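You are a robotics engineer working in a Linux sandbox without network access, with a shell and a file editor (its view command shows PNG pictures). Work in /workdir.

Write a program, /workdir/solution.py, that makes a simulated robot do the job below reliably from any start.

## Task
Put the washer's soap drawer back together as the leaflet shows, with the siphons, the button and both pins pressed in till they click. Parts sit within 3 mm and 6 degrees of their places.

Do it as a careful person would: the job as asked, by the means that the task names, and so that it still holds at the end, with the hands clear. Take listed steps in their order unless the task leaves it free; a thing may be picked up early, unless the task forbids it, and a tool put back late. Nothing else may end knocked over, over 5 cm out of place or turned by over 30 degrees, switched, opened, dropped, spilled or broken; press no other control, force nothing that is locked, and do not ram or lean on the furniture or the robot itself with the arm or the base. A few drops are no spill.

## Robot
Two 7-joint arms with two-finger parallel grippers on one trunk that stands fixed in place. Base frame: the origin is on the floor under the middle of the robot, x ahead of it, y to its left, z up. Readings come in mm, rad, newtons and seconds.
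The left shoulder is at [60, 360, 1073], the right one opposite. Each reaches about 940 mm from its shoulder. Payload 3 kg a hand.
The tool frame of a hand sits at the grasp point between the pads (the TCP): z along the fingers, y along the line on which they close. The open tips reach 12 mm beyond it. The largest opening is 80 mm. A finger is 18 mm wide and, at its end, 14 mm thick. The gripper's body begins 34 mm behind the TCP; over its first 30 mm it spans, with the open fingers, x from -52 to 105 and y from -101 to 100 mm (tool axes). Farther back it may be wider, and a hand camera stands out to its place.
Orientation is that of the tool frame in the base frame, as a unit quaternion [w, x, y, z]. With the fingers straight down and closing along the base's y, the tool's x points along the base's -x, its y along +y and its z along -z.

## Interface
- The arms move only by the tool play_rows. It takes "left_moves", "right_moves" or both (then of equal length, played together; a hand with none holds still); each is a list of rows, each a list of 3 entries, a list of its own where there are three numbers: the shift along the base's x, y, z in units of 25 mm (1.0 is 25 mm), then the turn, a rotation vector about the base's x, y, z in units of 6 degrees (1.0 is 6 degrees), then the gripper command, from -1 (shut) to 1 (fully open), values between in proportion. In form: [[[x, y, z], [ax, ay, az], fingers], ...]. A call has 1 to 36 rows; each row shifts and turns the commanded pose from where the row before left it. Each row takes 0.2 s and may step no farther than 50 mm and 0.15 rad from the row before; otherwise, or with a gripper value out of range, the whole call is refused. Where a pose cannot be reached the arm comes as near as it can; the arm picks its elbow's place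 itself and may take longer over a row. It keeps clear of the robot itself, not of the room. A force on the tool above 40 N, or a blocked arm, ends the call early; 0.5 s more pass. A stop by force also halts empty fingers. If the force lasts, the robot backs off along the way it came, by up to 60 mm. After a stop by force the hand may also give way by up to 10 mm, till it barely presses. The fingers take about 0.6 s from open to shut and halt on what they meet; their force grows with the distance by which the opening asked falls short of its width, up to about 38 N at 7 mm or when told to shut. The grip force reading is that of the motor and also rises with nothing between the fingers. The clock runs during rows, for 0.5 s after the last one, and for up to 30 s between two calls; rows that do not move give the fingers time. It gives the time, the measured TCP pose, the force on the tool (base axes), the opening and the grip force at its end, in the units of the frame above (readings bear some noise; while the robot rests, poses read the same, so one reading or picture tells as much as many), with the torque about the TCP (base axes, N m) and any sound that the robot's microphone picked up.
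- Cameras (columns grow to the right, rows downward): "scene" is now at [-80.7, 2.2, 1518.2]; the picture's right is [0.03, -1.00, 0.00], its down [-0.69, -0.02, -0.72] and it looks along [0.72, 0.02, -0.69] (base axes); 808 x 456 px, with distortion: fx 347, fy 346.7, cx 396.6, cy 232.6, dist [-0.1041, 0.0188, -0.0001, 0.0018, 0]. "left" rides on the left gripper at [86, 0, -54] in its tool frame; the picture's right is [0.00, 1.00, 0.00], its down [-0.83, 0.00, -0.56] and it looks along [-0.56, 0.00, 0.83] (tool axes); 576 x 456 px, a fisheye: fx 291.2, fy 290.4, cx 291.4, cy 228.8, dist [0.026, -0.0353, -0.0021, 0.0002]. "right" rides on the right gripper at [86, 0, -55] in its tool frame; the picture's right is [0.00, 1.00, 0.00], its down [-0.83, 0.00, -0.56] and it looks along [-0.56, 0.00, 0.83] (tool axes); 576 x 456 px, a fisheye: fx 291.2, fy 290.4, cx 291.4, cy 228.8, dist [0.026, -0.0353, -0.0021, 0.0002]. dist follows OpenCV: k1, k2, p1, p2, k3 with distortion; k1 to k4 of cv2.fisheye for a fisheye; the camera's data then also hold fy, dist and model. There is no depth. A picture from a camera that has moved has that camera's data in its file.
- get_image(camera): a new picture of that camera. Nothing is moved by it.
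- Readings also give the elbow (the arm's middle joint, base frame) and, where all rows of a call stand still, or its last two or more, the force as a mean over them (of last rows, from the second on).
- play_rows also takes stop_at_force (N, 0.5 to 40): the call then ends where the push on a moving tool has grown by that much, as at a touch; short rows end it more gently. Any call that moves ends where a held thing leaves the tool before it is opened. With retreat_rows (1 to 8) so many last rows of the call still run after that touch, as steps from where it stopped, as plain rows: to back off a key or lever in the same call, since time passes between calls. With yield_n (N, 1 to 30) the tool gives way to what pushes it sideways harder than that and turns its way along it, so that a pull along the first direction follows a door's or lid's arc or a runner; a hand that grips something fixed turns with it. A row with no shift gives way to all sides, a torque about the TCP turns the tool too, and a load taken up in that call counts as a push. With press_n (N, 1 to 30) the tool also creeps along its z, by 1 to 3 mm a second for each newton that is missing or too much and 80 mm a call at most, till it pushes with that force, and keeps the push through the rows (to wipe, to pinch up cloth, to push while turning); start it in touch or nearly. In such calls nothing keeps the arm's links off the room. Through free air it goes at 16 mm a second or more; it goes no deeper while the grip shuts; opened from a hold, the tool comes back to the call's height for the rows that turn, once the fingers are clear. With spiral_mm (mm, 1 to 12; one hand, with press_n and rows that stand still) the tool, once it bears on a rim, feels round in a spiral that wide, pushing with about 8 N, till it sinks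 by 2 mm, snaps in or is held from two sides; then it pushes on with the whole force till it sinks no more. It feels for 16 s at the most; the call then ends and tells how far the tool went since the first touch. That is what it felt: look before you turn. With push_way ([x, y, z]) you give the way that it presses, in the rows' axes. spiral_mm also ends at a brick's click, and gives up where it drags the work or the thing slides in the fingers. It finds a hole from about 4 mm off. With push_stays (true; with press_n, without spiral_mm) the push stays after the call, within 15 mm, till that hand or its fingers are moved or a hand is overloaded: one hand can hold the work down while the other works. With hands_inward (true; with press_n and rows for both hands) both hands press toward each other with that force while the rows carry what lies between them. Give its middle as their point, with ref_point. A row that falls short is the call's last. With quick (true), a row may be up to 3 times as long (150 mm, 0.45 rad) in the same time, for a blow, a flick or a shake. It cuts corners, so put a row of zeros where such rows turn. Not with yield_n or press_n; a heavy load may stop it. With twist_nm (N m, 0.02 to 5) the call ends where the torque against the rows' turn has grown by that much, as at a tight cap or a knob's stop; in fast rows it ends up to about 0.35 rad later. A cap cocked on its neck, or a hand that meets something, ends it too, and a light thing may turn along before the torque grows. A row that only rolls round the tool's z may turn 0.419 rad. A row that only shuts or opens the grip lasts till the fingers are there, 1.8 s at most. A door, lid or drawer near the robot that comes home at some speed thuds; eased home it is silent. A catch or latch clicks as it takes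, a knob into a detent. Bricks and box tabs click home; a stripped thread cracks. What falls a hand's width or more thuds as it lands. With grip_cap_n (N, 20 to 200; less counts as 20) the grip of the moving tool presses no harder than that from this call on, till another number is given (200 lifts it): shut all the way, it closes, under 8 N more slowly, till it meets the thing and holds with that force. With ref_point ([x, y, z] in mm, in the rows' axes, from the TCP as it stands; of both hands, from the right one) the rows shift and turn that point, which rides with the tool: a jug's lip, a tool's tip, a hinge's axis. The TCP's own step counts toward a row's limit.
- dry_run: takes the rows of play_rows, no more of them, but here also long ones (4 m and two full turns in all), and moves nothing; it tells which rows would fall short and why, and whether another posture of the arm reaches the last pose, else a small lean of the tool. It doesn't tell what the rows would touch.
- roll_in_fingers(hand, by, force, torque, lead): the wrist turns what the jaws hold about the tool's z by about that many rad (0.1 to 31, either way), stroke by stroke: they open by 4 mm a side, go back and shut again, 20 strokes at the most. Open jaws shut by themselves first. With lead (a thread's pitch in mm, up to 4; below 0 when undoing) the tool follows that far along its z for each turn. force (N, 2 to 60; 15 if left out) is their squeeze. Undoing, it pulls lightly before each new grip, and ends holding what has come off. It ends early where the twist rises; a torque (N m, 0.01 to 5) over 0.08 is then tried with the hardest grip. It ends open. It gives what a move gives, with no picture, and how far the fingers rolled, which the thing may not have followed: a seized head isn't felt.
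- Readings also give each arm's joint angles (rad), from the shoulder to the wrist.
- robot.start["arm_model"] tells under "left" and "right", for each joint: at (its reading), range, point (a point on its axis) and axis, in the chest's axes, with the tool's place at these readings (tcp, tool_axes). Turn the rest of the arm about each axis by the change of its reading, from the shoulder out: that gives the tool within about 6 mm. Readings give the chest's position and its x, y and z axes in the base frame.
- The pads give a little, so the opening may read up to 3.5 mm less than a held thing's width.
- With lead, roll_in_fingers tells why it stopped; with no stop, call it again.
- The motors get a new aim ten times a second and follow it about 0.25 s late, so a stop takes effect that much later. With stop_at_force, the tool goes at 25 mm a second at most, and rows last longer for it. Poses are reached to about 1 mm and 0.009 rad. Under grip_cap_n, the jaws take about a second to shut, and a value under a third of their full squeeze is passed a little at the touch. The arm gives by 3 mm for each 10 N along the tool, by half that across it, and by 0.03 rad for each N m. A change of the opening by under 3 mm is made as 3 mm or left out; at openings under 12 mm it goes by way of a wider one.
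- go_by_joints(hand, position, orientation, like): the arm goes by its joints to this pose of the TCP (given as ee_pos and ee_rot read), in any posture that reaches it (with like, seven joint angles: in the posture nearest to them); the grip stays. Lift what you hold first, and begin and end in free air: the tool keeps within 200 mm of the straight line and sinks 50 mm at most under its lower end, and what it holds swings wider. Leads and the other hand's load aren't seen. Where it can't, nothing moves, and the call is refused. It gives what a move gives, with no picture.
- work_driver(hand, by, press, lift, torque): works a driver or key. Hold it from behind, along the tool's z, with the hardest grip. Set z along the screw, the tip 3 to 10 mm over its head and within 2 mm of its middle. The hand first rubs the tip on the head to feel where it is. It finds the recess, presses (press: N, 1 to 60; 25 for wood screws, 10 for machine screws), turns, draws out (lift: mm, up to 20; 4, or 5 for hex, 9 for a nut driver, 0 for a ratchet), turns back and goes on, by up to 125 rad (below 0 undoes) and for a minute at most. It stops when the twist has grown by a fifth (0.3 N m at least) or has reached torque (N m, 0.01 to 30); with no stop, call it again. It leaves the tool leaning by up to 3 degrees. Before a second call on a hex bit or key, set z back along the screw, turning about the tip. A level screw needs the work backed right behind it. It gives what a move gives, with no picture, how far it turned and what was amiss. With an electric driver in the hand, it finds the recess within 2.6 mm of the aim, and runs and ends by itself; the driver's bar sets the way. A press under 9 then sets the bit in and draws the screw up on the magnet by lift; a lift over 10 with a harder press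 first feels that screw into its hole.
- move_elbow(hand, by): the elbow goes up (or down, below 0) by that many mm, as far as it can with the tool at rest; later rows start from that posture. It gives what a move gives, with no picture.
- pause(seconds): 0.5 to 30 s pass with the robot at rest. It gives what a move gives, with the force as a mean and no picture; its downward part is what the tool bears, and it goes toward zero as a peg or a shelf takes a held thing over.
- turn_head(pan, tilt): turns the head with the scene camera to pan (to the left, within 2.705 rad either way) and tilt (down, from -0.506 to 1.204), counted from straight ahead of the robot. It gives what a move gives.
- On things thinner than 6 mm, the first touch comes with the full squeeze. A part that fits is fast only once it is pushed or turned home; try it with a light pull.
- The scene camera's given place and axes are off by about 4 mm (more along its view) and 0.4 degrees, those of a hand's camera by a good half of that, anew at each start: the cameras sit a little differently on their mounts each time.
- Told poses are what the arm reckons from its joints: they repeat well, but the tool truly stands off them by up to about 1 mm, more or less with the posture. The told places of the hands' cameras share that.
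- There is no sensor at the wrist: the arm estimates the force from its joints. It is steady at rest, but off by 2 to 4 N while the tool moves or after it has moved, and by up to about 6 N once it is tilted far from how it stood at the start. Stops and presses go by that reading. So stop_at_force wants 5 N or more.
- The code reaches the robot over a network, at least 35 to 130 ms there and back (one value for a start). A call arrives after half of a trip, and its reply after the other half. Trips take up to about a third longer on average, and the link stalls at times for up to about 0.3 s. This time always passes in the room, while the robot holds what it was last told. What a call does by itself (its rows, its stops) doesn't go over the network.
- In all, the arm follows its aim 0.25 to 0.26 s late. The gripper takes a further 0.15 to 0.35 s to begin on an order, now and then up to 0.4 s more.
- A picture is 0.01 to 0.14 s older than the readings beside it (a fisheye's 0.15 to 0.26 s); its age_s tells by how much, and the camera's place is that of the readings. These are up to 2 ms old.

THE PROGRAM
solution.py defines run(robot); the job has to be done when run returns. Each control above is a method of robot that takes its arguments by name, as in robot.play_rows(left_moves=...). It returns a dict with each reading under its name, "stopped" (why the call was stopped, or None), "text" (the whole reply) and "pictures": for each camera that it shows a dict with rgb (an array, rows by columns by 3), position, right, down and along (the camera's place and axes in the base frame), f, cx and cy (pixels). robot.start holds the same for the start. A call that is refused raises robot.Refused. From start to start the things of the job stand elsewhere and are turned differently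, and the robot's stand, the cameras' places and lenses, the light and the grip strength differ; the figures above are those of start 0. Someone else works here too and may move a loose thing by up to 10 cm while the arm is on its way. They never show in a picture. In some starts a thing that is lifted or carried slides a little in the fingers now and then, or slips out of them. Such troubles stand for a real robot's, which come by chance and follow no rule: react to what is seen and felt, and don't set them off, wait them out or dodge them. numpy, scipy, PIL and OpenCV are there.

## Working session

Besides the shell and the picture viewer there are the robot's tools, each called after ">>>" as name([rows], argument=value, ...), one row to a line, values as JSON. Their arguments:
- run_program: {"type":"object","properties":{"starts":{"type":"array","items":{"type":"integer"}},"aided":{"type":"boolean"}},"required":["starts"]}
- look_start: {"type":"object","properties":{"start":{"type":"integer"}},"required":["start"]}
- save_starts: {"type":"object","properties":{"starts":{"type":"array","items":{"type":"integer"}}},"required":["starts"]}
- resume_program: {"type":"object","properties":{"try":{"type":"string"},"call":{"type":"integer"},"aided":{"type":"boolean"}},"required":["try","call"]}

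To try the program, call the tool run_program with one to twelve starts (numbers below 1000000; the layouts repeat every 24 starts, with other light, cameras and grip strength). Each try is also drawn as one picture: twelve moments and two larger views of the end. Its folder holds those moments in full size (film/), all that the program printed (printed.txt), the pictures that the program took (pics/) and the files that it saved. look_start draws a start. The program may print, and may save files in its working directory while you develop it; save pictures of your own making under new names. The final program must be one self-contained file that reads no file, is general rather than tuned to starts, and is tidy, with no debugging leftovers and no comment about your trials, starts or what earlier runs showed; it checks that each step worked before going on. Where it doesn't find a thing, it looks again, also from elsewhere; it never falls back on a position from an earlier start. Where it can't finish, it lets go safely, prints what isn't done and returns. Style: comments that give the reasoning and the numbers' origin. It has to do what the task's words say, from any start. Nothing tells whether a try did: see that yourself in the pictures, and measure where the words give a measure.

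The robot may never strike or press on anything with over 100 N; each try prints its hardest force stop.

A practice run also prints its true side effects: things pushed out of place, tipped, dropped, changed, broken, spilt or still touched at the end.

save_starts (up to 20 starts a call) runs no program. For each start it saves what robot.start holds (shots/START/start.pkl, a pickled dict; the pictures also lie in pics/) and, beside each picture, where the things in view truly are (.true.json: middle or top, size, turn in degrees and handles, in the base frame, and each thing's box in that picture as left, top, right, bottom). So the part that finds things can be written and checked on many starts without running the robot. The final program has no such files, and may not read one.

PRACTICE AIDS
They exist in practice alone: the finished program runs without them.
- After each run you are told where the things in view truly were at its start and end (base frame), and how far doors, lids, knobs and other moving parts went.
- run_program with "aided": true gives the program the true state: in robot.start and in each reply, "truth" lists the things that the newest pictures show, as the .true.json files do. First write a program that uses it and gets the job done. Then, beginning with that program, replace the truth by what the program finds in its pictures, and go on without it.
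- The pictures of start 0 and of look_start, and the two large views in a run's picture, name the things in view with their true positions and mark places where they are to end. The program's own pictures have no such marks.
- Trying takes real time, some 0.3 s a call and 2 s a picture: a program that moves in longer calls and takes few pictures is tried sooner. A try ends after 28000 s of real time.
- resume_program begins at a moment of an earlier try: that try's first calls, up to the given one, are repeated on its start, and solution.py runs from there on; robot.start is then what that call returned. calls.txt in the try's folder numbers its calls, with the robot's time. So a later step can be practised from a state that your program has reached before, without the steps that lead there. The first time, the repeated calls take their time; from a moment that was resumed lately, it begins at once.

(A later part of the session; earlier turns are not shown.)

```bash
cd /workdir; cat src/a_math.py src/b_shapes.py src/c_view.py
```

```text
import copy
import functools
import itertools
from collections import namedtuple

import cv2
import numpy as np
from scipy.spatial.transform import Rotation

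# ------------------------------------------------------------------ geometry
# Lengths are mm, angles degrees unless said otherwise. A pose is a 4 x 4 matrix.

X, Y, Z = np.eye(3)


def unit(v):
    return v / np.maximum(np.linalg.norm(v, axis=-1, keepdims=True), 1e-9)


def dot(a, b):
    return (a * b).sum(-1)


def shift(x=0., y=0., z=0.):
    T = np.eye(4)
    T[:3, 3] = x, y, z
    return T


def turn(axis, degrees):
    T = np.eye(4)
    T[:3, :3] = Rotation.from_rotvec(np.radians(degrees) * np.asarray(axis)).as_matrix()
    return T


def nudge(d):
    """The pose made of a shift d[:3] and a rotation vector d[3:] in degrees."""
    return shift(*d[:3]) @ turn(np.asarray(d[3:6]), 1.)


def offset(T):
    """The inverse of nudge."""
    return np.r_[T[:3, 3], np.degrees(Rotation.from_matrix(T[:3, :3]).as_rotvec())]


def inverse(T):
    return np.linalg.inv(T)


def apply(T, points):
    return np.asarray(points, float) @ T[:3, :3].T + T[:3, 3]


def heading(v):
    return np.degrees(np.arctan2(v[1], v[0]))


def angle(a, b):
    return np.degrees(np.arccos(np.clip(dot(unit(a), unit(b)), -1, 1)))


def apart(A, B):
    return np.linalg.norm(A[:3, 3] - B[:3, 3])


# -------------------------------------------------------------------- shapes
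# The sizes were measured in close pictures of the parts. Each shape has its origin in the
# middle of its underside and z up, as it stands in the finished drawer.

def corners(box, radius=0.):
    """The corners of a box (x0, x1, y0, y1, z0, z1), rounded off with this radius."""
    b = np.reshape(box, (3, 2)).astype(float)
    points = np.array(list(itertools.product(*(b + [radius, -radius]))))
    if not radius:
        return points
    ways = unit(np.array([w for w in itertools.product((0., 1.), repeat=3) if any(w)]))
    return np.vstack([p + radius * ways * np.sign(p - b.mean(1)) for p in points])


def circle(x, y, z, radius, n=24):
    a = np.arange(n) * 2 * np.pi / n
    return np.c_[x + radius * np.cos(a), y + radius * np.sin(a), np.full(n, float(z))]


def turned(*profile):
    """A convex turned piece from (radius, height) pairs."""
    return np.vstack([circle(0, 0, z, r) for r, z in profile])


def outline(z, *points):
    return np.array([(x, y, z) for x, y in points + points[:1]], float)


def window(x0, x1, y0, y1, z):
    return outline(z, (x0, y0), (x0, y1), (x1, y1), (x1, y0))


def hole(x, y, z, radius):
    return circle(x, y, z, radius, 16)[np.arange(0, -17, -1)]


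class Shape:
    """boxes: what it hides and what a hand would hit. pieces: convex point sets that give its
    silhouette. rims: further edges, with the bright or coloured face on their left.
    rests: how it can lie on the bench. repeat: the turn after which it looks the same."""

    def __init__(self, kind, colour, boxes, pieces=None, rims=(), rests=(np.eye(4),), repeat=360):
        self.kind, self.colour, self.rims, self.repeat = kind, colour, rims, repeat
        self.boxes = np.array(boxes, float).reshape(-1, 3, 2)
        self.pieces = [corners(b) for b in boxes] if pieces is None else pieces
        self.points = np.vstack(self.pieces or rims)
        self.middle = (self.points.min(0) + self.points.max(0)) / 2
        self.radius = np.linalg.norm(self.points - self.middle, axis=1).max()
        self.rests = [self.grounded(R @ shift(*-self.middle), 0) for R in rests]

    def grounded(self, T, level):
        """The pose T raised or lowered till the shape touches that level."""
        return shift(z=level - apply(T, self.points)[:, 2].min()) @ T


def plate_shape(colour, shoulder, tab, top):
    return Shape('plate', colour, [(-1.5, 1.5, -37, 37, 0, shoulder), (-1.5, 1.5, -tab, tab, shoulder, top)],
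                 rests=[turn(Y, 90)])


def cup_shape(colour):
    """A beaded rim on a wall that tapers toward the foot."""
    ring = lambda x, y, z, r: [c + np.sign(c) * (x - r, y - r, 0) for c in circle(1e-6, 1e-6, z, r, 16)]
    return Shape('cup', colour, [(-31, 31, -25, 25, 0, 44)],
                 [np.array(ring(30.6, 24.2, 44, 1.5) + ring(31.2, 24.8, 43.4, 1.5) + ring(31.2, 24.8, 42.5, 1.5)),
                  np.array(ring(31.6, 25.4, 43, 4.3) + ring(29.8, 24, 0, 4.3))], repeat=180)


def peg_shape(colour, shank, head, lean):
    """shank and head are profiles for turned; lean is how it lies on its side."""
    (r, length), (R, top) = max(shank), (max(head)[0], head[-1][1])
    return Shape('peg', colour, [(-r, r, -r, r, 0, length), (-R, R, -R, R, length, top)],
                 [turned(*shank, (r, length + 2)), turned(*head)], rests=[turn(Y, lean)])


def siphon_shape(colour):
    return peg_shape(colour, [(8.5, 0), (9, .6), (9, 40)], [(9, 40), (11.5, 42.4), (11.5, 52.6), (10.1, 54)], 86.5)


PIN = peg_shape('black', [(1.7, 0), (3, 2.5), (3, 20)], [(8, 20.1), (8, 31.8), (6.8, 33)], 92)
RIM = 55                        # height of the body's top
BODY = np.array([115, 68, RIM])  # its corner
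SHAPES = {
    # An A3 sheet that leans back and faces the robot; only its foot shows against the bench.
    'leaflet': Shape('stand', 'white', [(0, 60, -210, 210, 0, 297)], [],
                     [np.array([(0, 210, 100), (0, 210, 0), (0, -210, 0), (0, -210, 100.)])],
                     [turn(Z, -40) @ turn(Y, 27)], repeat=80),
    'body': Shape(
        'body', 'white', [(-115, 115, -68, 68, 0, RIM), (115, 122, -20, 20, 0, 50)], None,
        [outline(RIM, (115, -68), (115, 68), (-115, 68), (-115, 10), (95, 10), (95, -65), (-115, -65), (-115, -68)),
         window(-64, 0, 13, 65, RIM), window(4, 68, 13, 65, RIM),
         hole(-98.5, 39, RIM, 4.6), hole(105, 42, RIM, 3.7), hole(105, -42, RIM, 3.7)]),
    'front': Shape(
        'front', 'white', [(3, 11, -76, 76, 0, 70), (-24, 3, -55, 55, 55, 58), (11, 25, -46, 46, 22, 40),
                           (-5, 3, -28, 28, 0, 55)],
        [corners((3, 10.7, -76, 76, 0, 70), 2), corners((-24, 4, -55, 55, 56, 58))],
        [hole(-15.5, 42, 58, 4), hole(-15.5, -42, 58, 4)]),
    'draining block': Shape('stand', 'wood', [(-75, 75, -45, 45, 0, 22)], repeat=180),
    'pin holder': Shape('stand', 'wood', [(-22, 22, -68, 68, 0, 24)], repeat=180),
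    'divider': plate_shape('green', 50, 22, 65),
    'gate': plate_shape('blue', 46, 16, 66),
    'strainer': plate_shape('grey', 50, 13, 64),
    'bleach cup': cup_shape('yellow'),
    'softener cup': cup_shape('pink'),
    'cover': Shape(
        'cover', 'teal', [(-86, 86, 20, 27, 0, 3), (-86, 86, -27, -20, 0, 3), (66, 86, -27, 27, 0, 3),
                          (-86, -66, -27, 27, 0, 3), (-6, 6, -20, 20, 0, 18)], None,
        [hole(78, 0, 3, 3.7), hole(-78, 0, 3, 3.7)], repeat=180),
    'bleach siphon': siphon_shape('yellow'),
    'softener siphon': siphon_shape('pink'),
    'button': peg_shape('red', [(2.3, 0), (4, 2.5), (4, 16)], [(11, 16.1), (11, 27.7), (9.7, 29)], 91),
    'first pin': PIN,
    'second pin': PIN,
}


def hand_boxes(opening):
    """The gripper in its tool frame: fingers, body, the box on its back, camera, wrist."""
    g = opening / 2
    boxes = [(-9, 9, g, g + 14.5, -6, 12), (-10, 10, g + 8, g + 21, -14, -6), (-11, 11, g + 12, g + 27, -34, -14)]
    boxes += [(x0, x1, -y1, -y0, z0, z1) for x0, x1, y0, y1, z0, z1 in boxes]
    return np.array(boxes + [(-23, 23, -101, 101, -50, -34), (-32, 32, -104, 104, -110, -50),
                             (-52, -23, -21, 21, -92, -48), (72, 106, -13, 13, -78, -45),
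                             (23, 72, -6, 6, -100, -68), (-55, 55, -55, 55, -250, -100)], float).reshape(-1, 3, 2)


def pad_shape(opening):
    """The edges of the two black finger pads as the hand's own camera sees them."""
    g = opening / 2
    lines = [np.array([(9, g + .5, 9.5), (9, g + 9.3, 9.5), (9, g + 9.3, -5.5)]),
             np.array([(8, g + 8, -5.5), (-9, g + 8, -5.5), (-9, g + 1, -5.5)])]
    return Shape('pads', 'dark', [], [], [l[::-1] for l in lines] + [l * [1, -1, 1] for l in lines])


# ------------------------------------------------------------------ pictures

BENCH = 740.                            # height of the bench top
BENCH_CHROMA = np.array([.14, -.18])    # its log R/G and log B/G where white things have about 0


def ramp(v, zero, one):
    return np.clip((v - zero) / (one - zero), 0, 1)


class View:
    """A fisheye picture taken from the pose tool @ mount. white is the camera's colour of a
    neutral thing (log R/G, log B/G) and its usual log brightness of the bench."""

    def __init__(self, picture, tool, mount, opening, white):
        self.picture, self.tool, self.opening, self.white = picture, tool, opening, white
        self.pose = tool @ mount
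        rgb = np.asarray(picture['rgb'], np.float32)
        self.rgb = cv2.GaussianBlur(rgb, (0, 0), .6)
        self.linear = cv2.GaussianBlur((rgb / 255) ** 2.2, (0, 0), .6)   # edges are unbiased in linear light
        self.size = np.array(rgb.shape[1::-1])
        self.maps = {}

    @property
    def eye(self):
        return self.pose[:3, 3]

    def project(self, points, pose=None):
        pose = self.pose if pose is None else pose
        c = (points - pose[:3, 3]) @ pose[:3, :3]
        p = self.picture
        r = np.hypot(c[..., 0], c[..., 1])
        t = np.minimum(np.arctan2(r, c[..., 2]), 1.45)
        s = t * np.polyval([*p['dist'][3::-1], 1], t * t) / np.maximum(r, 1e-9)
        return np.stack([p['cx'] + p['f'] * s * c[..., 0], p['cy'] + p['fy'] * s * c[..., 1]], -1)

    def inside(self, pixels, border=6):
        """True for pixels in the frame and in the lens's lit circle, whose radius is 1.02 f."""
        p = self.picture
        lit = np.hypot(pixels[..., 0] - p['cx'], pixels[..., 1] - p['cy']) < 1.02 * p['f'] - border
        return lit & ((pixels > border) & (pixels < self.size - border)).all(-1)

    def sees(self, points, others=(), grow=1.):
        """True for points in the picture that neither the hand nor the others (boxes, pose) hide."""
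        ok = self.inside(self.project(points))
        for boxes, pose in [(hand_boxes(self.opening)[:8], self.tool), *others]:
            ok[ok] = ~hidden(self.eye, points[ok], pose, boxes, grow)
        return ok

    def sample(self, image, pixels):
        u = pixels.astype(np.float32)
        return cv2.remap(image, u[..., 0], u[..., 1], cv2.INTER_LINEAR, borderMode=cv2.BORDER_REPLICATE)

    def tones(self):
        """Log brightness over the bench's, and the chroma log R/G and log B/G."""
        if 'tones' not in self.maps:
            log = np.log(self.rgb + 4)
            a, b = log[..., 0] - log[..., 1] - self.white[0], log[..., 2] - log[..., 1] - self.white[1]
            light = log.mean(-1)
            bench = np.hypot(a - BENCH_CHROMA[0], b - BENCH_CHROMA[1]) < .06
            level = np.median(light[bench]) if bench.mean() > .05 else self.white[2]
            self.maps['tones'] = light - level, a, b
        return self.maps['tones']

    def colour(self, name):
        """How much each pixel looks like this colour, 0 to 1. The limits lie between the tones
        measured on the parts, in sun and shade, and those of the bench, whose a - b is 0.32."""
        if name not in self.maps:
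            light, a, b = self.tones()
            neutral = ramp(a - b, .24, .14) * ramp(np.hypot(a, b), .25, .17)
            self.maps[name] = {
                'bright': lambda: ramp(light, -1.5, 1.2),
                'dark': lambda: ramp(light, .3, -2.),
                'white': lambda: neutral * ramp(light, -.6, -.15),
                'grey': lambda: ramp(a - b, .28, .16) * ramp(np.hypot(a, b), .3, .2) * ramp(light, .45, .2),
                'black': lambda: ramp(a - b, .33, .18) * ramp(np.hypot(a, b), .3, .2) * ramp(light, .05, -.35),
                'wood': lambda: ramp(a - b + .3 * light, .36, .46) * ramp(-b - 2.3 * a, .2, .1) * ramp(b, -.15, -.2),
                'yellow': lambda: ramp(-b - 2.3 * a, .08, .3) * ramp(b, -.25, -.4) * ramp(a, -.06, 0),
                'pink': lambda: ramp(a + b, .06, .22) * ramp(b - .1 * a, -.05, 0) * ramp(a, .03, .12),
                'red': lambda: ramp(a, .28, .5) * ramp(b - .1 * a, -.01, -.06) * ramp(b, -.35, -.25),
                'teal': lambda: ramp(a, -.06, -.22) * ramp(np.abs(b) + .2 * a, .08, .03),
                'blue': lambda: ramp(b - a, .05, .25) * ramp(b + .3 * a, 0, .06) * ramp(a, .05, -.02),
                'green': lambda: ramp(a, .02, -.12) * ramp(b, -.14, -.26),
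            }[name]().astype(np.float32)
        return self.maps[name]


def hidden(eye, points, T, boxes, grow=0.):
    """True for points that the boxes at the pose T hide from the eye."""
    start = (eye - T[:3, 3]) @ T[:3, :3]
    way = (points - eye) @ T[:3, :3]
    way[np.abs(way) < 1e-9] = 1e-9
    lo, hi = ((boxes[:, :, k] + g - start) / way[:, None] for k, g in ((0, -grow), (1, grow)))
    near, far = np.minimum(lo, hi).max(-1), np.maximum(lo, hi).min(-1)
    return ((near < far) & (near < 1) & (far > 0)).any(1)


def cross(a, b):
    return a[..., [1, 2, 0]] * b[..., [2, 0, 1]] - a[..., [2, 0, 1]] * b[..., [1, 2, 0]]


def along_line(line, step):
    """Points at even steps along a polyline, each with its direction. The 0.6 mm on either
    side of a sharp corner are left out, since blur rounds the corner."""
    sides = line[1:] - line[:-1]
    lengths = np.linalg.norm(sides, axis=1)
    ways, ends = unit(sides), np.cumsum(lengths)
    s = np.arange(step / 2, ends[-1], step)
    i = np.searchsorted(ends, s)
    left, gone = ends[i] - s, s - ends[i] + lengths[i]
    sharp = dot(ways, np.roll(ways, 1, 0)) < .5
    keep = ~(sharp[i] & (gone < .6) | np.roll(sharp, -1)[i] & (left < .6))
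    return (line[i] + gone[:, None] * ways[i])[keep], ways[i][keep]


def silhouette(shape, eye, step):
    """Points on the shape's outline as seen from the eye, all in the shape's frame, and for
    each the direction that leads out of the outline."""
    loops, walls, points, outward = [], [], [], []
    for piece in shape.pieces:
        rays = unit(piece - eye)
        ahead = unit(rays.mean(0))
        u = unit(cross(ahead, np.eye(3)[np.argmin(np.abs(ahead))]))
        flat = rays @ np.array([u, cross(ahead, u)]).T / np.maximum(rays @ ahead, .02)[:, None]
        order = cv2.convexHull(flat.astype(np.float32), returnPoints=False)[:, 0]
        order = np.append(order, order[0])
        loops.append(piece[order])
        walls.append(unit(cross(rays[order[1:]], rays[order[:-1]])))
    for i, loop in enumerate(loops):
        p, way = along_line(loop, step)
        out = unit(cross(way, p - eye))
        free = np.ones(len(p), bool)
        for wall in walls[:i] + walls[i + 1:]:
            free &= ((p + .8 * out - eye) @ wall.T).max(1) > 0
        points.append(p[free])
        outward.append(out[free])
    return np.vstack(points), np.vstack(outward)


def rim_points(shape, rim, eye, step):
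    """The like of silhouette for one of the shape's rims."""
    p, way = along_line(rim, min(step, np.linalg.norm(np.ptp(rim, axis=0)) / 5))
    free = ~hidden(eye, p + .3 * unit(eye - p) + .1 * Z, np.eye(4), shape.boxes, -.2)
    return p[free], unit(cross(p - eye, way))[free]


def visible_edges(view, shape, T, others):
    """The edge points of a shape at T that can be seen: the points (own frame), their pixels,
    their outward normals in the picture and the pixels per mm along those."""
    eye = (view.eye - T[:3, 3]) @ T[:3, :3]
    step = np.clip(np.linalg.norm(eye - shape.middle) / 90, 1, 3) * max(1, shape.radius / 80)
    edges = [rim_points(shape, rim, eye, step) for rim in shape.rims]
    if shape.pieces and shape.kind != 'body':   # the body's foot is blurred by its shadow
        edges.append(silhouette(shape, eye, step))
    points, outward = (np.vstack(e) for e in zip(*edges))
    if shape.kind != 'pads':
        ok = view.sees(apply(T, points), others, 1.2)
        if shape.kind == 'body':   # where an outer wall shows, its foot would be taken for its top
            ok &= ~((np.abs(points) > BODY - .01) & (eye * np.sign(points) > BODY))[:, :2].any(1)
        points, outward = points[ok], outward[ok]
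    pixels = view.project(apply(T, points))
    way = view.project(apply(T, points + .2 * unit(cross(outward, points - eye)))) - pixels
    normals = unit(way[:, ::-1] * [1, -1])
    scale = dot(view.project(apply(T, points + .2 * outward)) - pixels, normals) / .2
    return points, pixels, normals * np.sign(scale)[:, None], np.abs(scale)


def find_edges(view, colour, pixels, normals, reach, plain=False):
    """For each pixel the signed distance along its normal to the best step within reach that
    has the colour on its inner side, and how clear that step is (0 for none). With plain, the
    outer side may be another shade of that colour."""
    s = np.arange(-np.ceil(reach) - 3, np.ceil(reach) + 3.1, .5)
    across = normals[:, ::-1] * [1, -1]
    lines = [pixels[:, None] + s[:, None] * normals[:, None] + t * across[:, None] for t in (-1, 0, 1)]
    profile = lambda image: sum(view.sample(image, u) for u in lines) / 3
    at = lambda a, k: a[:, 6 + k:len(s) - 6 + k]
    rgb, linear, like = profile(view.rgb), profile(view.linear), profile(view.colour(colour))
    step = np.linalg.norm(at(rgb, 1) - at(rgb, -1), axis=-1)
    slope = [np.linalg.norm(at(linear, k + 1) - at(linear, k - 1), axis=-1) for k in (-1, 0, 1)]
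    contrast = np.maximum(at(like, -3), at(like, -5)) - (at(like, 3) + at(like, 5)) / 2
    if colour in ('white', 'black', 'dark'):   # these also stand out by brightness alone
        shade = profile(view.colour('bright' if colour == 'white' else 'dark'))
        contrast = np.maximum(contrast, 8 * (at(shade, -2) - at(shade, 2)) * ramp(at(like, -3), .1, .4))
    if plain:
        contrast = np.maximum(contrast, .4 * ramp(at(like, -4), .2, .6) * ramp(step, 5, 15))
    clear = (slope[1] >= slope[0]) * (slope[1] > slope[2]) * ramp(contrast, .1, .5) * ramp(step, 2, 9)
    best = np.argmax(clear * np.minimum(step, 40) ** .5 * np.exp(-(s[6:-6] / reach) ** 2), 1)
    lo, mid, hi, clear = (g[np.arange(len(best)), best] for g in (*slope, clear))
    return s[6:-6][best] + np.clip(.25 * (hi - lo) / np.maximum(2 * mid - lo - hi, 1e-9), -.25, .25), clear


# share: the part of the visible edge found where it should be; count: the edge points visible;
# mount: the correction to the camera's pose.
Fit = namedtuple('Fit', 'pose share count mount')
FIXED = (0,) * 6
ON_BENCH = (30, 30, .7, 0, 0, 30)


def fit(views, shape, T, others=(), free=ON_BENCH, frame=None, reach=6., mount_free=FIXED, plain=False, riders=()):
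    """Move a shape till its edges lie on those in the views. free is how far each of the six
    ways of nudge may be off (0 holds it), in the frame given, by default the base's axes at
    the shape's middle. mount_free does the same for the camera. reach is how far off the
    edges may be at first. riders (shape, pose in the shape's frame) move along and lend their
    edges; these count less toward the end, since a rider has a mm of play."""
    frame = shift(*apply(T, shape.middle)) if frame is None else frame
    local, members = inverse(frame) @ T, [(shape, np.eye(4)), *riders]
    prior = np.r_[free, mount_free, .2].astype(float)   # last: blur may grow a shape by 0.2 px
    used = np.flatnonzero(prior)
    x, share, count = np.zeros(13), 0., 0
    place = lambda v: frame @ nudge(v[:6]) @ local
    for mm in [reach * .6 ** k for k in range(8) if reach * .6 ** k > 1.] + [1., .7, .5]:
        terms = []
        here, moved = place(x), {k: x + .05 * np.eye(13)[k] for k in used[:-1]}
        moved = {k: (place(v), nudge(v[6:12])) for k, v in moved.items()}
        for view, (i, (member, on)) in itertools.product(views, enumerate(members)):
            hiders = [*others, *((s.boxes, here @ p) for s, p in members[:i] + members[i + 1:])]
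            view.pose, rest = view.pose @ nudge(x[6:12]), view.pose
            points, pixels, normals, scale = visible_edges(view, member, here @ on, hiders)
            view.pose = rest
            if len(points) < 4:
                continue
            px = np.clip(max(mm, 1.5 * bool(i)) * np.median(scale), 1.5, 25)
            miss, clear = find_edges(view, member.colour, pixels, normals, 1.3 * px, plain)
            J = np.ones((len(points), 13))
            for k, (there, mount) in moved.items():
                J[:, k] = dot(view.project(apply(there @ on, points), rest @ mount) - pixels, normals) / .05
            terms.append((J[:, used], miss - x[12], clear, np.full(len(miss), .4 * px)))
        if not terms:
            return Fit(T, 0., 0, np.eye(4))
        J, miss, clear, spread = (np.concatenate(a) for a in zip(*terms))
        move = np.zeros(len(used))
        for _ in range(4):   # Cauchy weights; neighbouring points err alike, hence the 0.3
            w = .3 * clear / (1 + ((miss - J @ move) / spread) ** 2) / spread ** 2
            move = np.linalg.solve(J.T @ (J * w[:, None]) + np.diag(prior[used] ** -2),
                                   J.T @ (w * miss) - x[used] / prior[used] ** 2)
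        x[used] += move
        share, count = np.mean((clear > .2) & (np.abs(miss - J @ move) < 2 * spread)), len(miss)
    return Fit(place(x), share, count, nudge(x[6:12]))


def contrast(views, shape, T, others, shifts=np.zeros((1, 3)), margin=0.):
    """How much more of the shape's colour lies just inside its outline than outside (up to 1),
    for each small shift of T. A mostly hidden outline counts for less."""
    total, seen, most = np.zeros(len(shifts)), 0, 1
    for view in views:
        eye = (view.eye - T[:3, 3]) @ T[:3, :3]
        points, outward = (silhouette(shape, eye, shape.radius / 9) if shape.pieces else
                           rim_points(shape, shape.rims[0], eye, shape.radius / 15))
        blur = np.linalg.norm(eye - shape.middle) / 200   # 1.5 px
        ok = view.sees(apply(T, points + blur * outward), others)
        most = max(most, len(ok))
        if ok.any():
            inner, outer = (view.project(apply(T, (points + d * outward)[ok]))
                            for d in (-np.clip(margin, blur, 3), max(margin, 1.3 * blur)))
            moves = view.project(apply(T, points[ok]) + shifts[:, None]) - view.project(apply(T, points[ok]))
            inner, outer = (view.sample(view.colour(shape.colour), pixels + moves) for pixels in (inner, outer))
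            total += (inner - outer).sum(1)
            seen += ok.sum()
    return total / max(seen, .6 * most * len(views), 1)


def colour_peaks(views, shape, others, near, radius):
    """The places within radius of near where the views agree most on the shape's colour."""
    cell = np.clip(shape.radius / 8, 3, 8)
    axis = np.arange(-radius, radius + 1, cell)
    grid = np.stack(np.broadcast_arrays(near[0] + axis[:, None], near[1] + axis,
                                        BENCH + apply(shape.rests[0], shape.middle)[2]), -1)
    total, seen = np.zeros(grid.shape[:2]), np.zeros(grid.shape[:2])
    for view in views:
        free = np.ones(view.size[::-1], np.float32)
        for boxes, pose in [(hand_boxes(view.opening)[:8], view.tool), *others]:
            for box in boxes:
                c = apply(pose, corners(box + [-2, 2]))
                pixels = view.project((c[:, None] + c).reshape(-1, 3) / 2)   # the fisheye bends the edges
                if view.inside(pixels, -60).any():
                    cv2.fillConvexPoly(free, cv2.convexHull(pixels.astype(np.int32)), 0)
        pixels = view.project(grid)
        weight = view.inside(pixels) * view.sample(free, pixels)
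        total += weight * view.sample(view.colour(shape.colour), pixels)
        seen += weight
    spread = min(shape.radius / 3, 35) / cell
    level = total / (seen + .3)
    level = (cv2.GaussianBlur(level, (0, 0), spread)
             - .9 * (shape.kind == 'peg') * cv2.GaussianBlur(level, (0, 0), 3 * spread))   # a peg lies apart
    peaks = (level >= cv2.dilate(level, np.ones((int(3 * spread) | 1,) * 2))) & (level > max(.02, .2 * level.max()))
    if shape.kind != 'stand':   # what has to be picked up lies within the arms' 940 mm
        peaks &= np.hypot(grid[..., 0] - 60, np.abs(grid[..., 1]) - 360) < 930
    return grid[peaks][np.argsort(-level[peaks])[:6]]


def best_views(views, point, others, count=3):
    """The nearest few of the views that show this point or its surroundings."""
    around = point + circle(0, 0, 0, 25, 6)
    worth = [v.sees(around, others).mean() / np.linalg.norm(v.eye - point) ** 2 for v in views]
    return [views[i] for i in np.argsort(worth)[::-1][:count] if worth[i] > 0]


def search(views, shape, others, near, radius, riders=()):
    """Look for a shape lying on the bench. Returns the best score (0 to 1) and its pose."""
    margin = np.clip(shape.radius / 12, 2, 12)
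    steps = np.arange(-8, 9) * margin * .8
    shifts = np.array(list(itertools.product(steps, steps, [0])))
    yaws = np.arange(0, shape.repeat, np.clip(900 / shape.radius, 4, 15))

    def centred(best, T, close):
        scores = contrast(best, shape, T, close, shifts, margin)
        return scores.max(), shift(*shifts[scores.argmax()]) @ T

    guesses = []
    for place in colour_peaks(views, shape, others, near, radius):
        close = [o for o in others if np.linalg.norm(o[1][:3, 3] - place) < shape.radius + 330]
        best, kept = best_views(views, place, close), []
        for score, T in sorted((centred(best, shift(*place[:2], BENCH) @ turn(Z, yaw) @ rest, close)
                                for rest in shape.rests for yaw in yaws), key=lambda g: -g[0]):
            if len(kept) < 2 and all(25 < np.linalg.norm(offset(inverse(t) @ T)[3:]) < 155 for t in kept):
                kept.append(T)
                guesses.append((score, T, close))
    found = 0., None
    for score, T, close in sorted(guesses, key=lambda g: -g[0])[:6]:
        if score <= .6 * found[0]:
            break
        best = best_views(views, apply(T, shape.middle), close)
        for _ in range(1 + (shape.repeat == 360)):   # end for end, the outline may be much the same
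            result = fit(best, shape, T, close, reach=1.5 * margin, riders=riders)
            T = centred(best, result.pose, close)[1]
            if apart(T, result.pose) > margin:
                result = max(result, fit(best, shape, T, close, reach=margin, riders=riders), key=lambda f: f.share)
            score = np.sqrt(result.share * max(0, contrast(best, shape, result.pose, close)[0]))
            found = max(found, (score, result.pose), key=lambda f: f[0])
            middle = shift(*apply(result.pose, shape.middle))
            T = middle @ turn(Z, 180) @ inverse(middle) @ result.pose
    return found
```

```bash
cd /workdir; cat src/d_arm.py src/e_grips.py
```

```text
# ---------------------------------------------------------------------- arms

DOWN = np.diag([-1., 1, -1, 1])     # fingers down, the camera on the robot's side


class Trouble(Exception):
    """A step did not work out; the message says what was seen or felt."""


class Lost(Trouble):
    """The fingers no longer hold their part."""


def facing(x, y, z, way, back=0.):
    """A tool pose whose camera looks along the heading way, the fingers tilted back toward it."""
    return shift(x, y, z) @ turn(Z, way) @ turn(Y, back) @ DOWN


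def posture(side, poses):
    """Shoulder-to-wrist distance and joints 5 to 7 (rad) with the elbow up. side is 1 for the
    left arm, -1 for the right. The link lengths are those of the robot's arm model."""
    poses = np.reshape(poses, (-1, 4, 4))
    upper, lower, bend = np.hypot(316, 82.5), np.hypot(384, 82.5), np.arctan2(82.5, 384)
    z = poses[:, :3, 2]
    flange = poses[:, :3, 3] - 207 * z - [60, 360 * side, 1073]
    square = lambda v, to: unit(v - dot(v, to)[:, None] * to)
    link = square(flange, z)
    for _ in range(6):   # the 88 mm wrist link and the forearm depend on each other
        wrist = flange - 88 * link
        reach = np.linalg.norm(wrist, axis=1)
        out, d = unit(wrist), np.clip(reach, 150, upper + lower - .01)
        up = square(Z, out)
        dip = bend + np.arccos((lower ** 2 + d ** 2 - upper ** 2) / (2 * lower * d))
        forearm = out * np.cos(dip)[:, None] - up * np.sin(dip)[:, None]
        link = unit(link + 2 * square(forearm, z))
    about = lambda a, b, axis: np.arctan2(dot(np.cross(a, b), axis), dot(a, b))
    elbow_axis, wrist_axis = np.cross(up, out), np.cross(link, z)
    q7 = -side * about(wrist_axis, poses[:, :3, 1], z)
    return (reach, -side * about(elbow_axis, wrist_axis, forearm),
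            np.arctan2(dot(forearm, link), dot(forearm, z)), (q7 + 1.25 * np.pi) % (2 * np.pi) - 1.25 * np.pi)


def within_reach(side, poses, spare=0.):
    """The arm stretches to 719 mm. The joint ranges are the arm model's less about 0.3 rad,
    since the arm picks its elbow's place itself."""
    reach, q5, q6, q7 = posture(side, poses)
    return ((reach < 715 - spare) & (reach > 260) & (np.abs(q5) < 2.3) & (q6 > -.1) & (q6 < 2.7)
            & (q7 > -3.35) & (q7 < 1.8))


def line(A, B, turns=0, step=45., twist=8.):
    """Poses from A to B: the fingers swing the short way while the tool rolls about them."""
    swing = unit(np.cross(A[:3, 2], B[:3, 2])) * angle(A[:3, 2], B[:3, 2])
    roll = heading((inverse(turn(swing, 1.) @ A) @ B)[:3, 0]) + 360 * turns
    n = int(np.ceil(max(1, apart(A, B) / step, np.hypot(np.linalg.norm(swing), roll) / twist)))
    s = np.linspace(0, 1, n + 1)[:, None]
    poses = np.tile(np.eye(4), (n + 1, 1, 1))
    poses[:, :3, :3] = (Rotation.from_rotvec(s * np.radians(swing)) * Rotation.from_matrix(A[:3, :3])
                        * Rotation.from_rotvec(s * np.radians(roll) * Z)).as_matrix()
    poses[:, :3, 3] = A[:3, 3] + s * (B - A)[:3, 3]
    return poses


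class Arm:
    def __init__(self, robot, readings, name):
        self.robot, self.readings, self.name = robot, readings, name
        self.side = 1 if name == 'left' else -1
        self.aim, self.asked = self.pose, 80.   # the commanded pose and opening
        self.white = np.array([0, 0, 4.7])
        self.mount = None
        self.load = None
        self.snapped = False   # a catch was heard since this was last cleared

    def calibrate(self, picture):
        """The camera sits a few mm off its told place. The finger pads in its picture show by
        how much, and right where it matters."""
        told = shift(*picture['position'])
        told[:3, :3] = Rotation.from_matrix(np.array([picture[k] for k in ('right', 'down', 'along')]).T).as_matrix()
        self.mount = inverse(self.pose) @ told
        result = fit([self.view(picture)], pad_shape(self.reading('opening')), self.pose, free=FIXED,
                     reach=7, mount_free=(3, 3, 4, .05, .05, .3))
        self.mount = self.mount @ result.mount
        return result.share

    def reading(self, what):
        return self.readings[self.name + '_' + what]

    @property
    def pose(self):
        T = shift(*self.reading('ee_pos'))
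        T[:3, :3] = Rotation.from_quat(np.roll(self.reading('ee_rot'), -1)).as_matrix()
        return T

    def play(self, poses, **options):
        """Run from the commanded pose through these poses, a row each. Returns the last reply."""
        for i in range(0, len(poses), 36):
            path = np.array([self.aim, *poses[i:i + 36]])
            turns = Rotation.from_matrix(path[1:, :3, :3] @ path[:-1, :3, :3].transpose(0, 2, 1)).as_rotvec()
            rows = [[(s / 25).tolist(), (np.degrees(t) / 6).tolist(), self.asked / 40 - 1]
                    for s, t in zip(np.diff(path[:, :3, 3], axis=0), turns)]
            reply = self.robot.play_rows(**{self.name + '_moves': rows}, **options)
            self.readings.update(reply)
            self.aim = path[-1]
            self.snapped |= 'snap' in reply['text']
            if reply['stopped']:   # the reply says where that leaves the commanded pose
                self.aim = self.pose
                if "row's line" in reply['text']:
                    fine = np.vstack([line(A, B, step=.1) for A, B in zip(path, path[1:])])
                    self.aim = min(fine, key=lambda T: apart(T, self.aim))
                break
        if self.load and self.reading('opening') < .5 * self.load.grip.width:
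            raise Lost(f'the {self.load.name} slipped out of the fingers')
        return reply

    def way(self, A, B, **pace):
        """The line from A to B that keeps the last joint farthest inside its range."""
        best = None
        for turns in (0, -1, 1):
            poses = line(A, B, turns, **pace)
            q7 = np.unwrap(posture(self.side, poses)[3])
            excess = max(0, q7[1:].max() - 2.05, -3.62 - q7[1:].min())
            if best is None or excess < best[0] - .05:
                best = excess, poses[1:]
            if not excess:
                break
        return best[1]

    def move(self, *goals, step=45., twist=8., rest=0, **options):
        poses, here = [], self.aim
        for goal in goals:
            poses += list(self.way(here, goal, step=step, twist=twist))
            here = goal
        return self.play(poses + [here] * rest, **options)

    def feel(self, goal, step=2., force=7.):
        """Go straight to the goal in short rows unless the tool meets something; True if it did not.
        A stop comes 0.25 s late, which at 2 mm a row adds 2.5 mm, or 8 N."""
        return not self.move(goal, step=step, twist=1.5, stop_at_force=force)['stopped']

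    def sync(self, share=1.):
        """Long moves leave the tool a mm or so off its aim. At rest in free air, count on from
        where it is. Each landing scatters by 0.4 mm, so fine work takes only a share of the error."""
        self.aim = self.aim @ nudge(share * offset(inverse(self.aim) @ self.pose))

    def unwind(self):
        """With the upper arm near upright, joints 1 and 3 can wind against each other till one
        is at its end. Take up the same pose again with the elbow on top."""
        pose = self.pose
        inward = -self.side * np.radians(heading(pose[:2, 3] - (60, 360 * self.side)))
        like = [inward, .4, 0, 1.9, *(q[0] for q in posture(self.side, pose)[1:])]
        self.readings.update(self.robot.go_by_joints(hand=self.name, position=list(self.reading('ee_pos')),
                                                     orientation=list(self.reading('ee_rot')), like=like))
        self.sync()

    def fingers(self, opening, rows=3):
        self.asked = float(np.clip(opening, 0, 80))
        self.play([self.aim] * rows)
        return self.reading('opening')

    def view(self, picture):
        return View(picture, self.pose, self.mount, self.reading('opening'), self.white)

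    def look(self):
        return self.view(self.robot.get_image(camera=self.name)['pictures'][self.name])

    def balance(self, views):
        """Take the camera's colour cast from the bench, which fills most of these views' middle."""
        grid = np.array(list(itertools.product(range(560, 860, 10), range(-350, 351, 10), [BENCH])))
        log = np.log(np.vstack([v.sample(v.rgb, v.project(grid)[None])[0][v.sees(grid)] for v in views]) + 4)
        tones = np.c_[log[:, [0, 2]] - log[:, 1:2], log.mean(1)]
        usual = np.linalg.norm(tones[:, :2] - np.median(tones[:, :2], 0), axis=1) < .1
        self.white[:] = np.median(tones[usual], 0) - np.r_[BENCH_CHROMA, 0]
        for view in views:
            view.maps.clear()


# ----------------------------------------------------------- grips and places

# pose: the tool in the held part's frame. entry: the same before the fingers close; it may be a
# little askew, for the pads turn a light part square. width: of the part between the pads.
# opening: on the way in. use: 'seat' fits the part, 'pass' offers it to the other hand, 'move'
# only carries it over the bench.
Grip = namedtuple('Grip', 'pose entry width opening use lean')
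LEANS = (0, 10, -10, 20, -20, 30, -30, 40, -40)   # a leaning hand reaches farther


def grips(use, x, y, tips, way, width, clear, leans=(0,), skews=(), frame=np.eye(4), flips=(0, 180)):
    """Grips from above with the finger tips at this height, the plainest first. The hand leans
    about the line it closes on. clear is the room for each finger; skews are rotation vectors."""
    found = []
    for skew, lean, flip in itertools.product([np.zeros(3), *skews, *-np.array(skews)], leans, flips):
        height = tips + 12 * np.cos(np.radians(lean)) + 9 * abs(np.sin(np.radians(lean)))
        pose = frame @ facing(x, y, height, way + flip, lean)
        entry = frame @ shift(x, y, height) @ turn(Z, way) @ turn(skew, 1.) @ turn(Z, flip) @ turn(Y, lean) @ DOWN
        found.append((abs(lean) + 2 * np.linalg.norm(skew),
                      Grip(pose, entry, width, min(80, width + 2 * clear + .4 * abs(skew[2])), use, lean)))
    return [grip for _, grip in sorted(found, key=lambda f: f[0])]


def plate_grips(name):
    """The tab by its edges, which centres the plate in the pads' grooves. The finger tips have
    to stay above the body's rim."""
    return grips('seat', 0, 0, 52.5, 0, 2 * SHAPES[name].boxes[1, 1, 1], 7, skews=(3 * X, 4 * Y))


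def cup_grips():
    """The bays leave no room round a cup, so it is set in by its stem."""
    return (grips('seat', 0, 0, 26, 90, 10, 6) + grips('move', 0, 0, 24, 0, 50, 7, LEANS[:7])
            + grips('move', 0, 0, 24, 90, 62, 7, LEANS[:7]))


def peg_grips(name, shank_at):
    """A lying peg is lifted by its shank, the head away from the camera, and the other hand
    takes the head end on, its tips 2 mm short of the head's underside."""
    shape = SHAPES[name]
    (_, r), _, (_, length) = shape.boxes[0]
    (_, R), _, (_, top) = shape.boxes[1]
    lying = inverse(shape.rests[0])
    return (grips('seat', 0, 0, length + 2.2, 0, 2 * R, 7)
            + grips('pass', shank_at - top / 2, 0, 1.5, 0, 2 * r, 8, (0,), [12 * Z], lying, flips=[0])
            + grips('move', 0, 0, 1.5, 90, top, 6, LEANS, [12 * Z], lying)
            + grips('move', length / 2 if length < 30 else 0, 0, 1.5, 0, 2 * R, 6, LEANS, [25 * Z], lying)
            + grips('move', shank_at - top / 2, 0, 1.5, 0, 2 * r, 8, LEANS, [12 * Z], lying))


GRIPS = {
    'body': (grips('move', 5, 39, 32, 0, 58, 8, LEANS[:7]) + grips('move', 15, 11.5, 38, 0, 3, 9, LEANS[:3])
             + grips('move', 2, 34, 38, 90, 4, 9, LEANS[:7])),
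    'divider': plate_grips('divider'),
    'gate': plate_grips('gate'),
    'strainer': plate_grips('strainer'),
    'bleach cup': cup_grips(),
    'softener cup': cup_grips(),
    'bleach siphon': peg_grips('bleach siphon', 24),
    'softener siphon': peg_grips('softener siphon', 24),
    'cover': (grips('seat', 0, 0, 7, 90, 12, 8, LEANS[:5], [3 * X]) + grips('move', 0, 0, 5, 0, 40, 7, LEANS[:7])),
    'button': peg_grips('button', 4.5),
    'front': grips('seat', 6.9, 0, 59.5, 90, 8, 8, LEANS[:7], [4 * X]),
    'first pin': peg_grips('first pin', 8),
    'second pin': peg_grips('second pin', 8),
}

# poses: the ways the part may sit, in the body's frame. entry: how far above its place it first
# meets something. clicks: it has to be pressed home.
Seat = namedtuple('Seat', 'poses entry clicks')


def seat(x, y, z, turns, entry, clicks=False):
    return Seat([shift(x, y, z) @ turn(Z, t) for t in turns], entry, clicks)


# In the leaflet's order. A round part's turns are those that leave room for the fingers.
SEATS = {
    'divider': seat(35, -27.5, 4, (0, 180), 51),
    'gate': seat(-25, -27.5, 4, (0, 180), 51),
    'strainer': seat(-92, -27.5, 4, (0, 180), 51),
    'bleach cup': seat(36, 39, 4, (0, 180), 51),
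    'softener cup': seat(-32, 39, 4, (0, 180), 51),
    'bleach siphon': seat(36, 39, 14, (90, 270), 29, True),
    'softener siphon': seat(-32, 39, 14, (90, 270), 29, True),
    'cover': seat(2, 39, RIM, (0, 180), 9),
    'button': seat(-98.5, 39, RIM - 16, (0, 180), 16, True),
    'front': seat(120.5, 0, 0, (0,), 50),
    'first pin': seat(105, 42, 38, (0, 180), 20, True),
    'second pin': seat(105, -42, 38, (0, 180), 20, True),
}


def skin(boxes, step=7):
    """Points all over the faces of these boxes."""
    points = []
    for box in boxes:
        axes = [np.linspace(lo, hi, int(np.ceil((hi - lo) / step)) + 1) for lo, hi in box]
        grid = np.array(np.meshgrid(*axes)).reshape(3, -1).T
        points.append(grid[(grid[..., None] == box).any((1, 2))])
    return np.vstack(points)


@functools.lru_cache(None)
def hand_skin(opening):
    boxes = hand_boxes(opening)
    return np.vstack([skin(boxes[:6], 7), skin(boxes[6:-1], 12), skin(boxes[-1:], 30)])


class Terrain:
    """A height map of the bench and the things (boxes, pose) on it, grown by a margin. What is
    free on it can also be reached from straight above."""
    CELL, CORNER, SIZE = 2., np.array([100, -900]), (600, 900)

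    def __init__(self, things, margin=4):
        tiles = []
        for boxes, pose in things:
            for box in boxes:
                levels = np.linspace(*box[2], int(np.ptp(box[2]) * np.hypot(*pose[:2, 2]) / 5) + 2)   # slices follow a leaning thing
                tiles += [apply(pose, corners([*box[:2], z])) for z in zip(levels, levels[1:])]
        self.height = np.full(self.SIZE, BENCH, np.float32)
        for tile in sorted(tiles, key=lambda t: t[:, 2].max()):
            hull = cv2.convexHull(self.cells(tile)[:, ::-1].copy())
            cv2.fillConvexPoly(self.height, hull, tile[:, 2].max() + min(margin, 3))
        size = 2 * round(margin / self.CELL) + 1
        self.height = cv2.dilate(self.height, cv2.getStructuringElement(cv2.MORPH_ELLIPSE, (size, size)))

    def cells(self, points):
        return np.clip((points[..., :2] - self.CORNER) / self.CELL + .5, 0, np.subtract(self.SIZE, 1)).astype(np.int32)

    def gap(self, poses, points):
        """For each pose the least height of the points above the map."""
        gaps = [np.zeros(0)]
        for i in range(0, len(poses), 200):
            T = np.asarray(poses[i:i + 200], np.float32)
            p = points.astype(np.float32) @ T[:, :3, :3].transpose(0, 2, 1) + T[:, None, :3, 3]
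            cells = self.cells(p)
            gaps.append((p[..., 2] - self.height[cells[..., 0], cells[..., 1]]).min(1))
        return np.concatenate(gaps)
```

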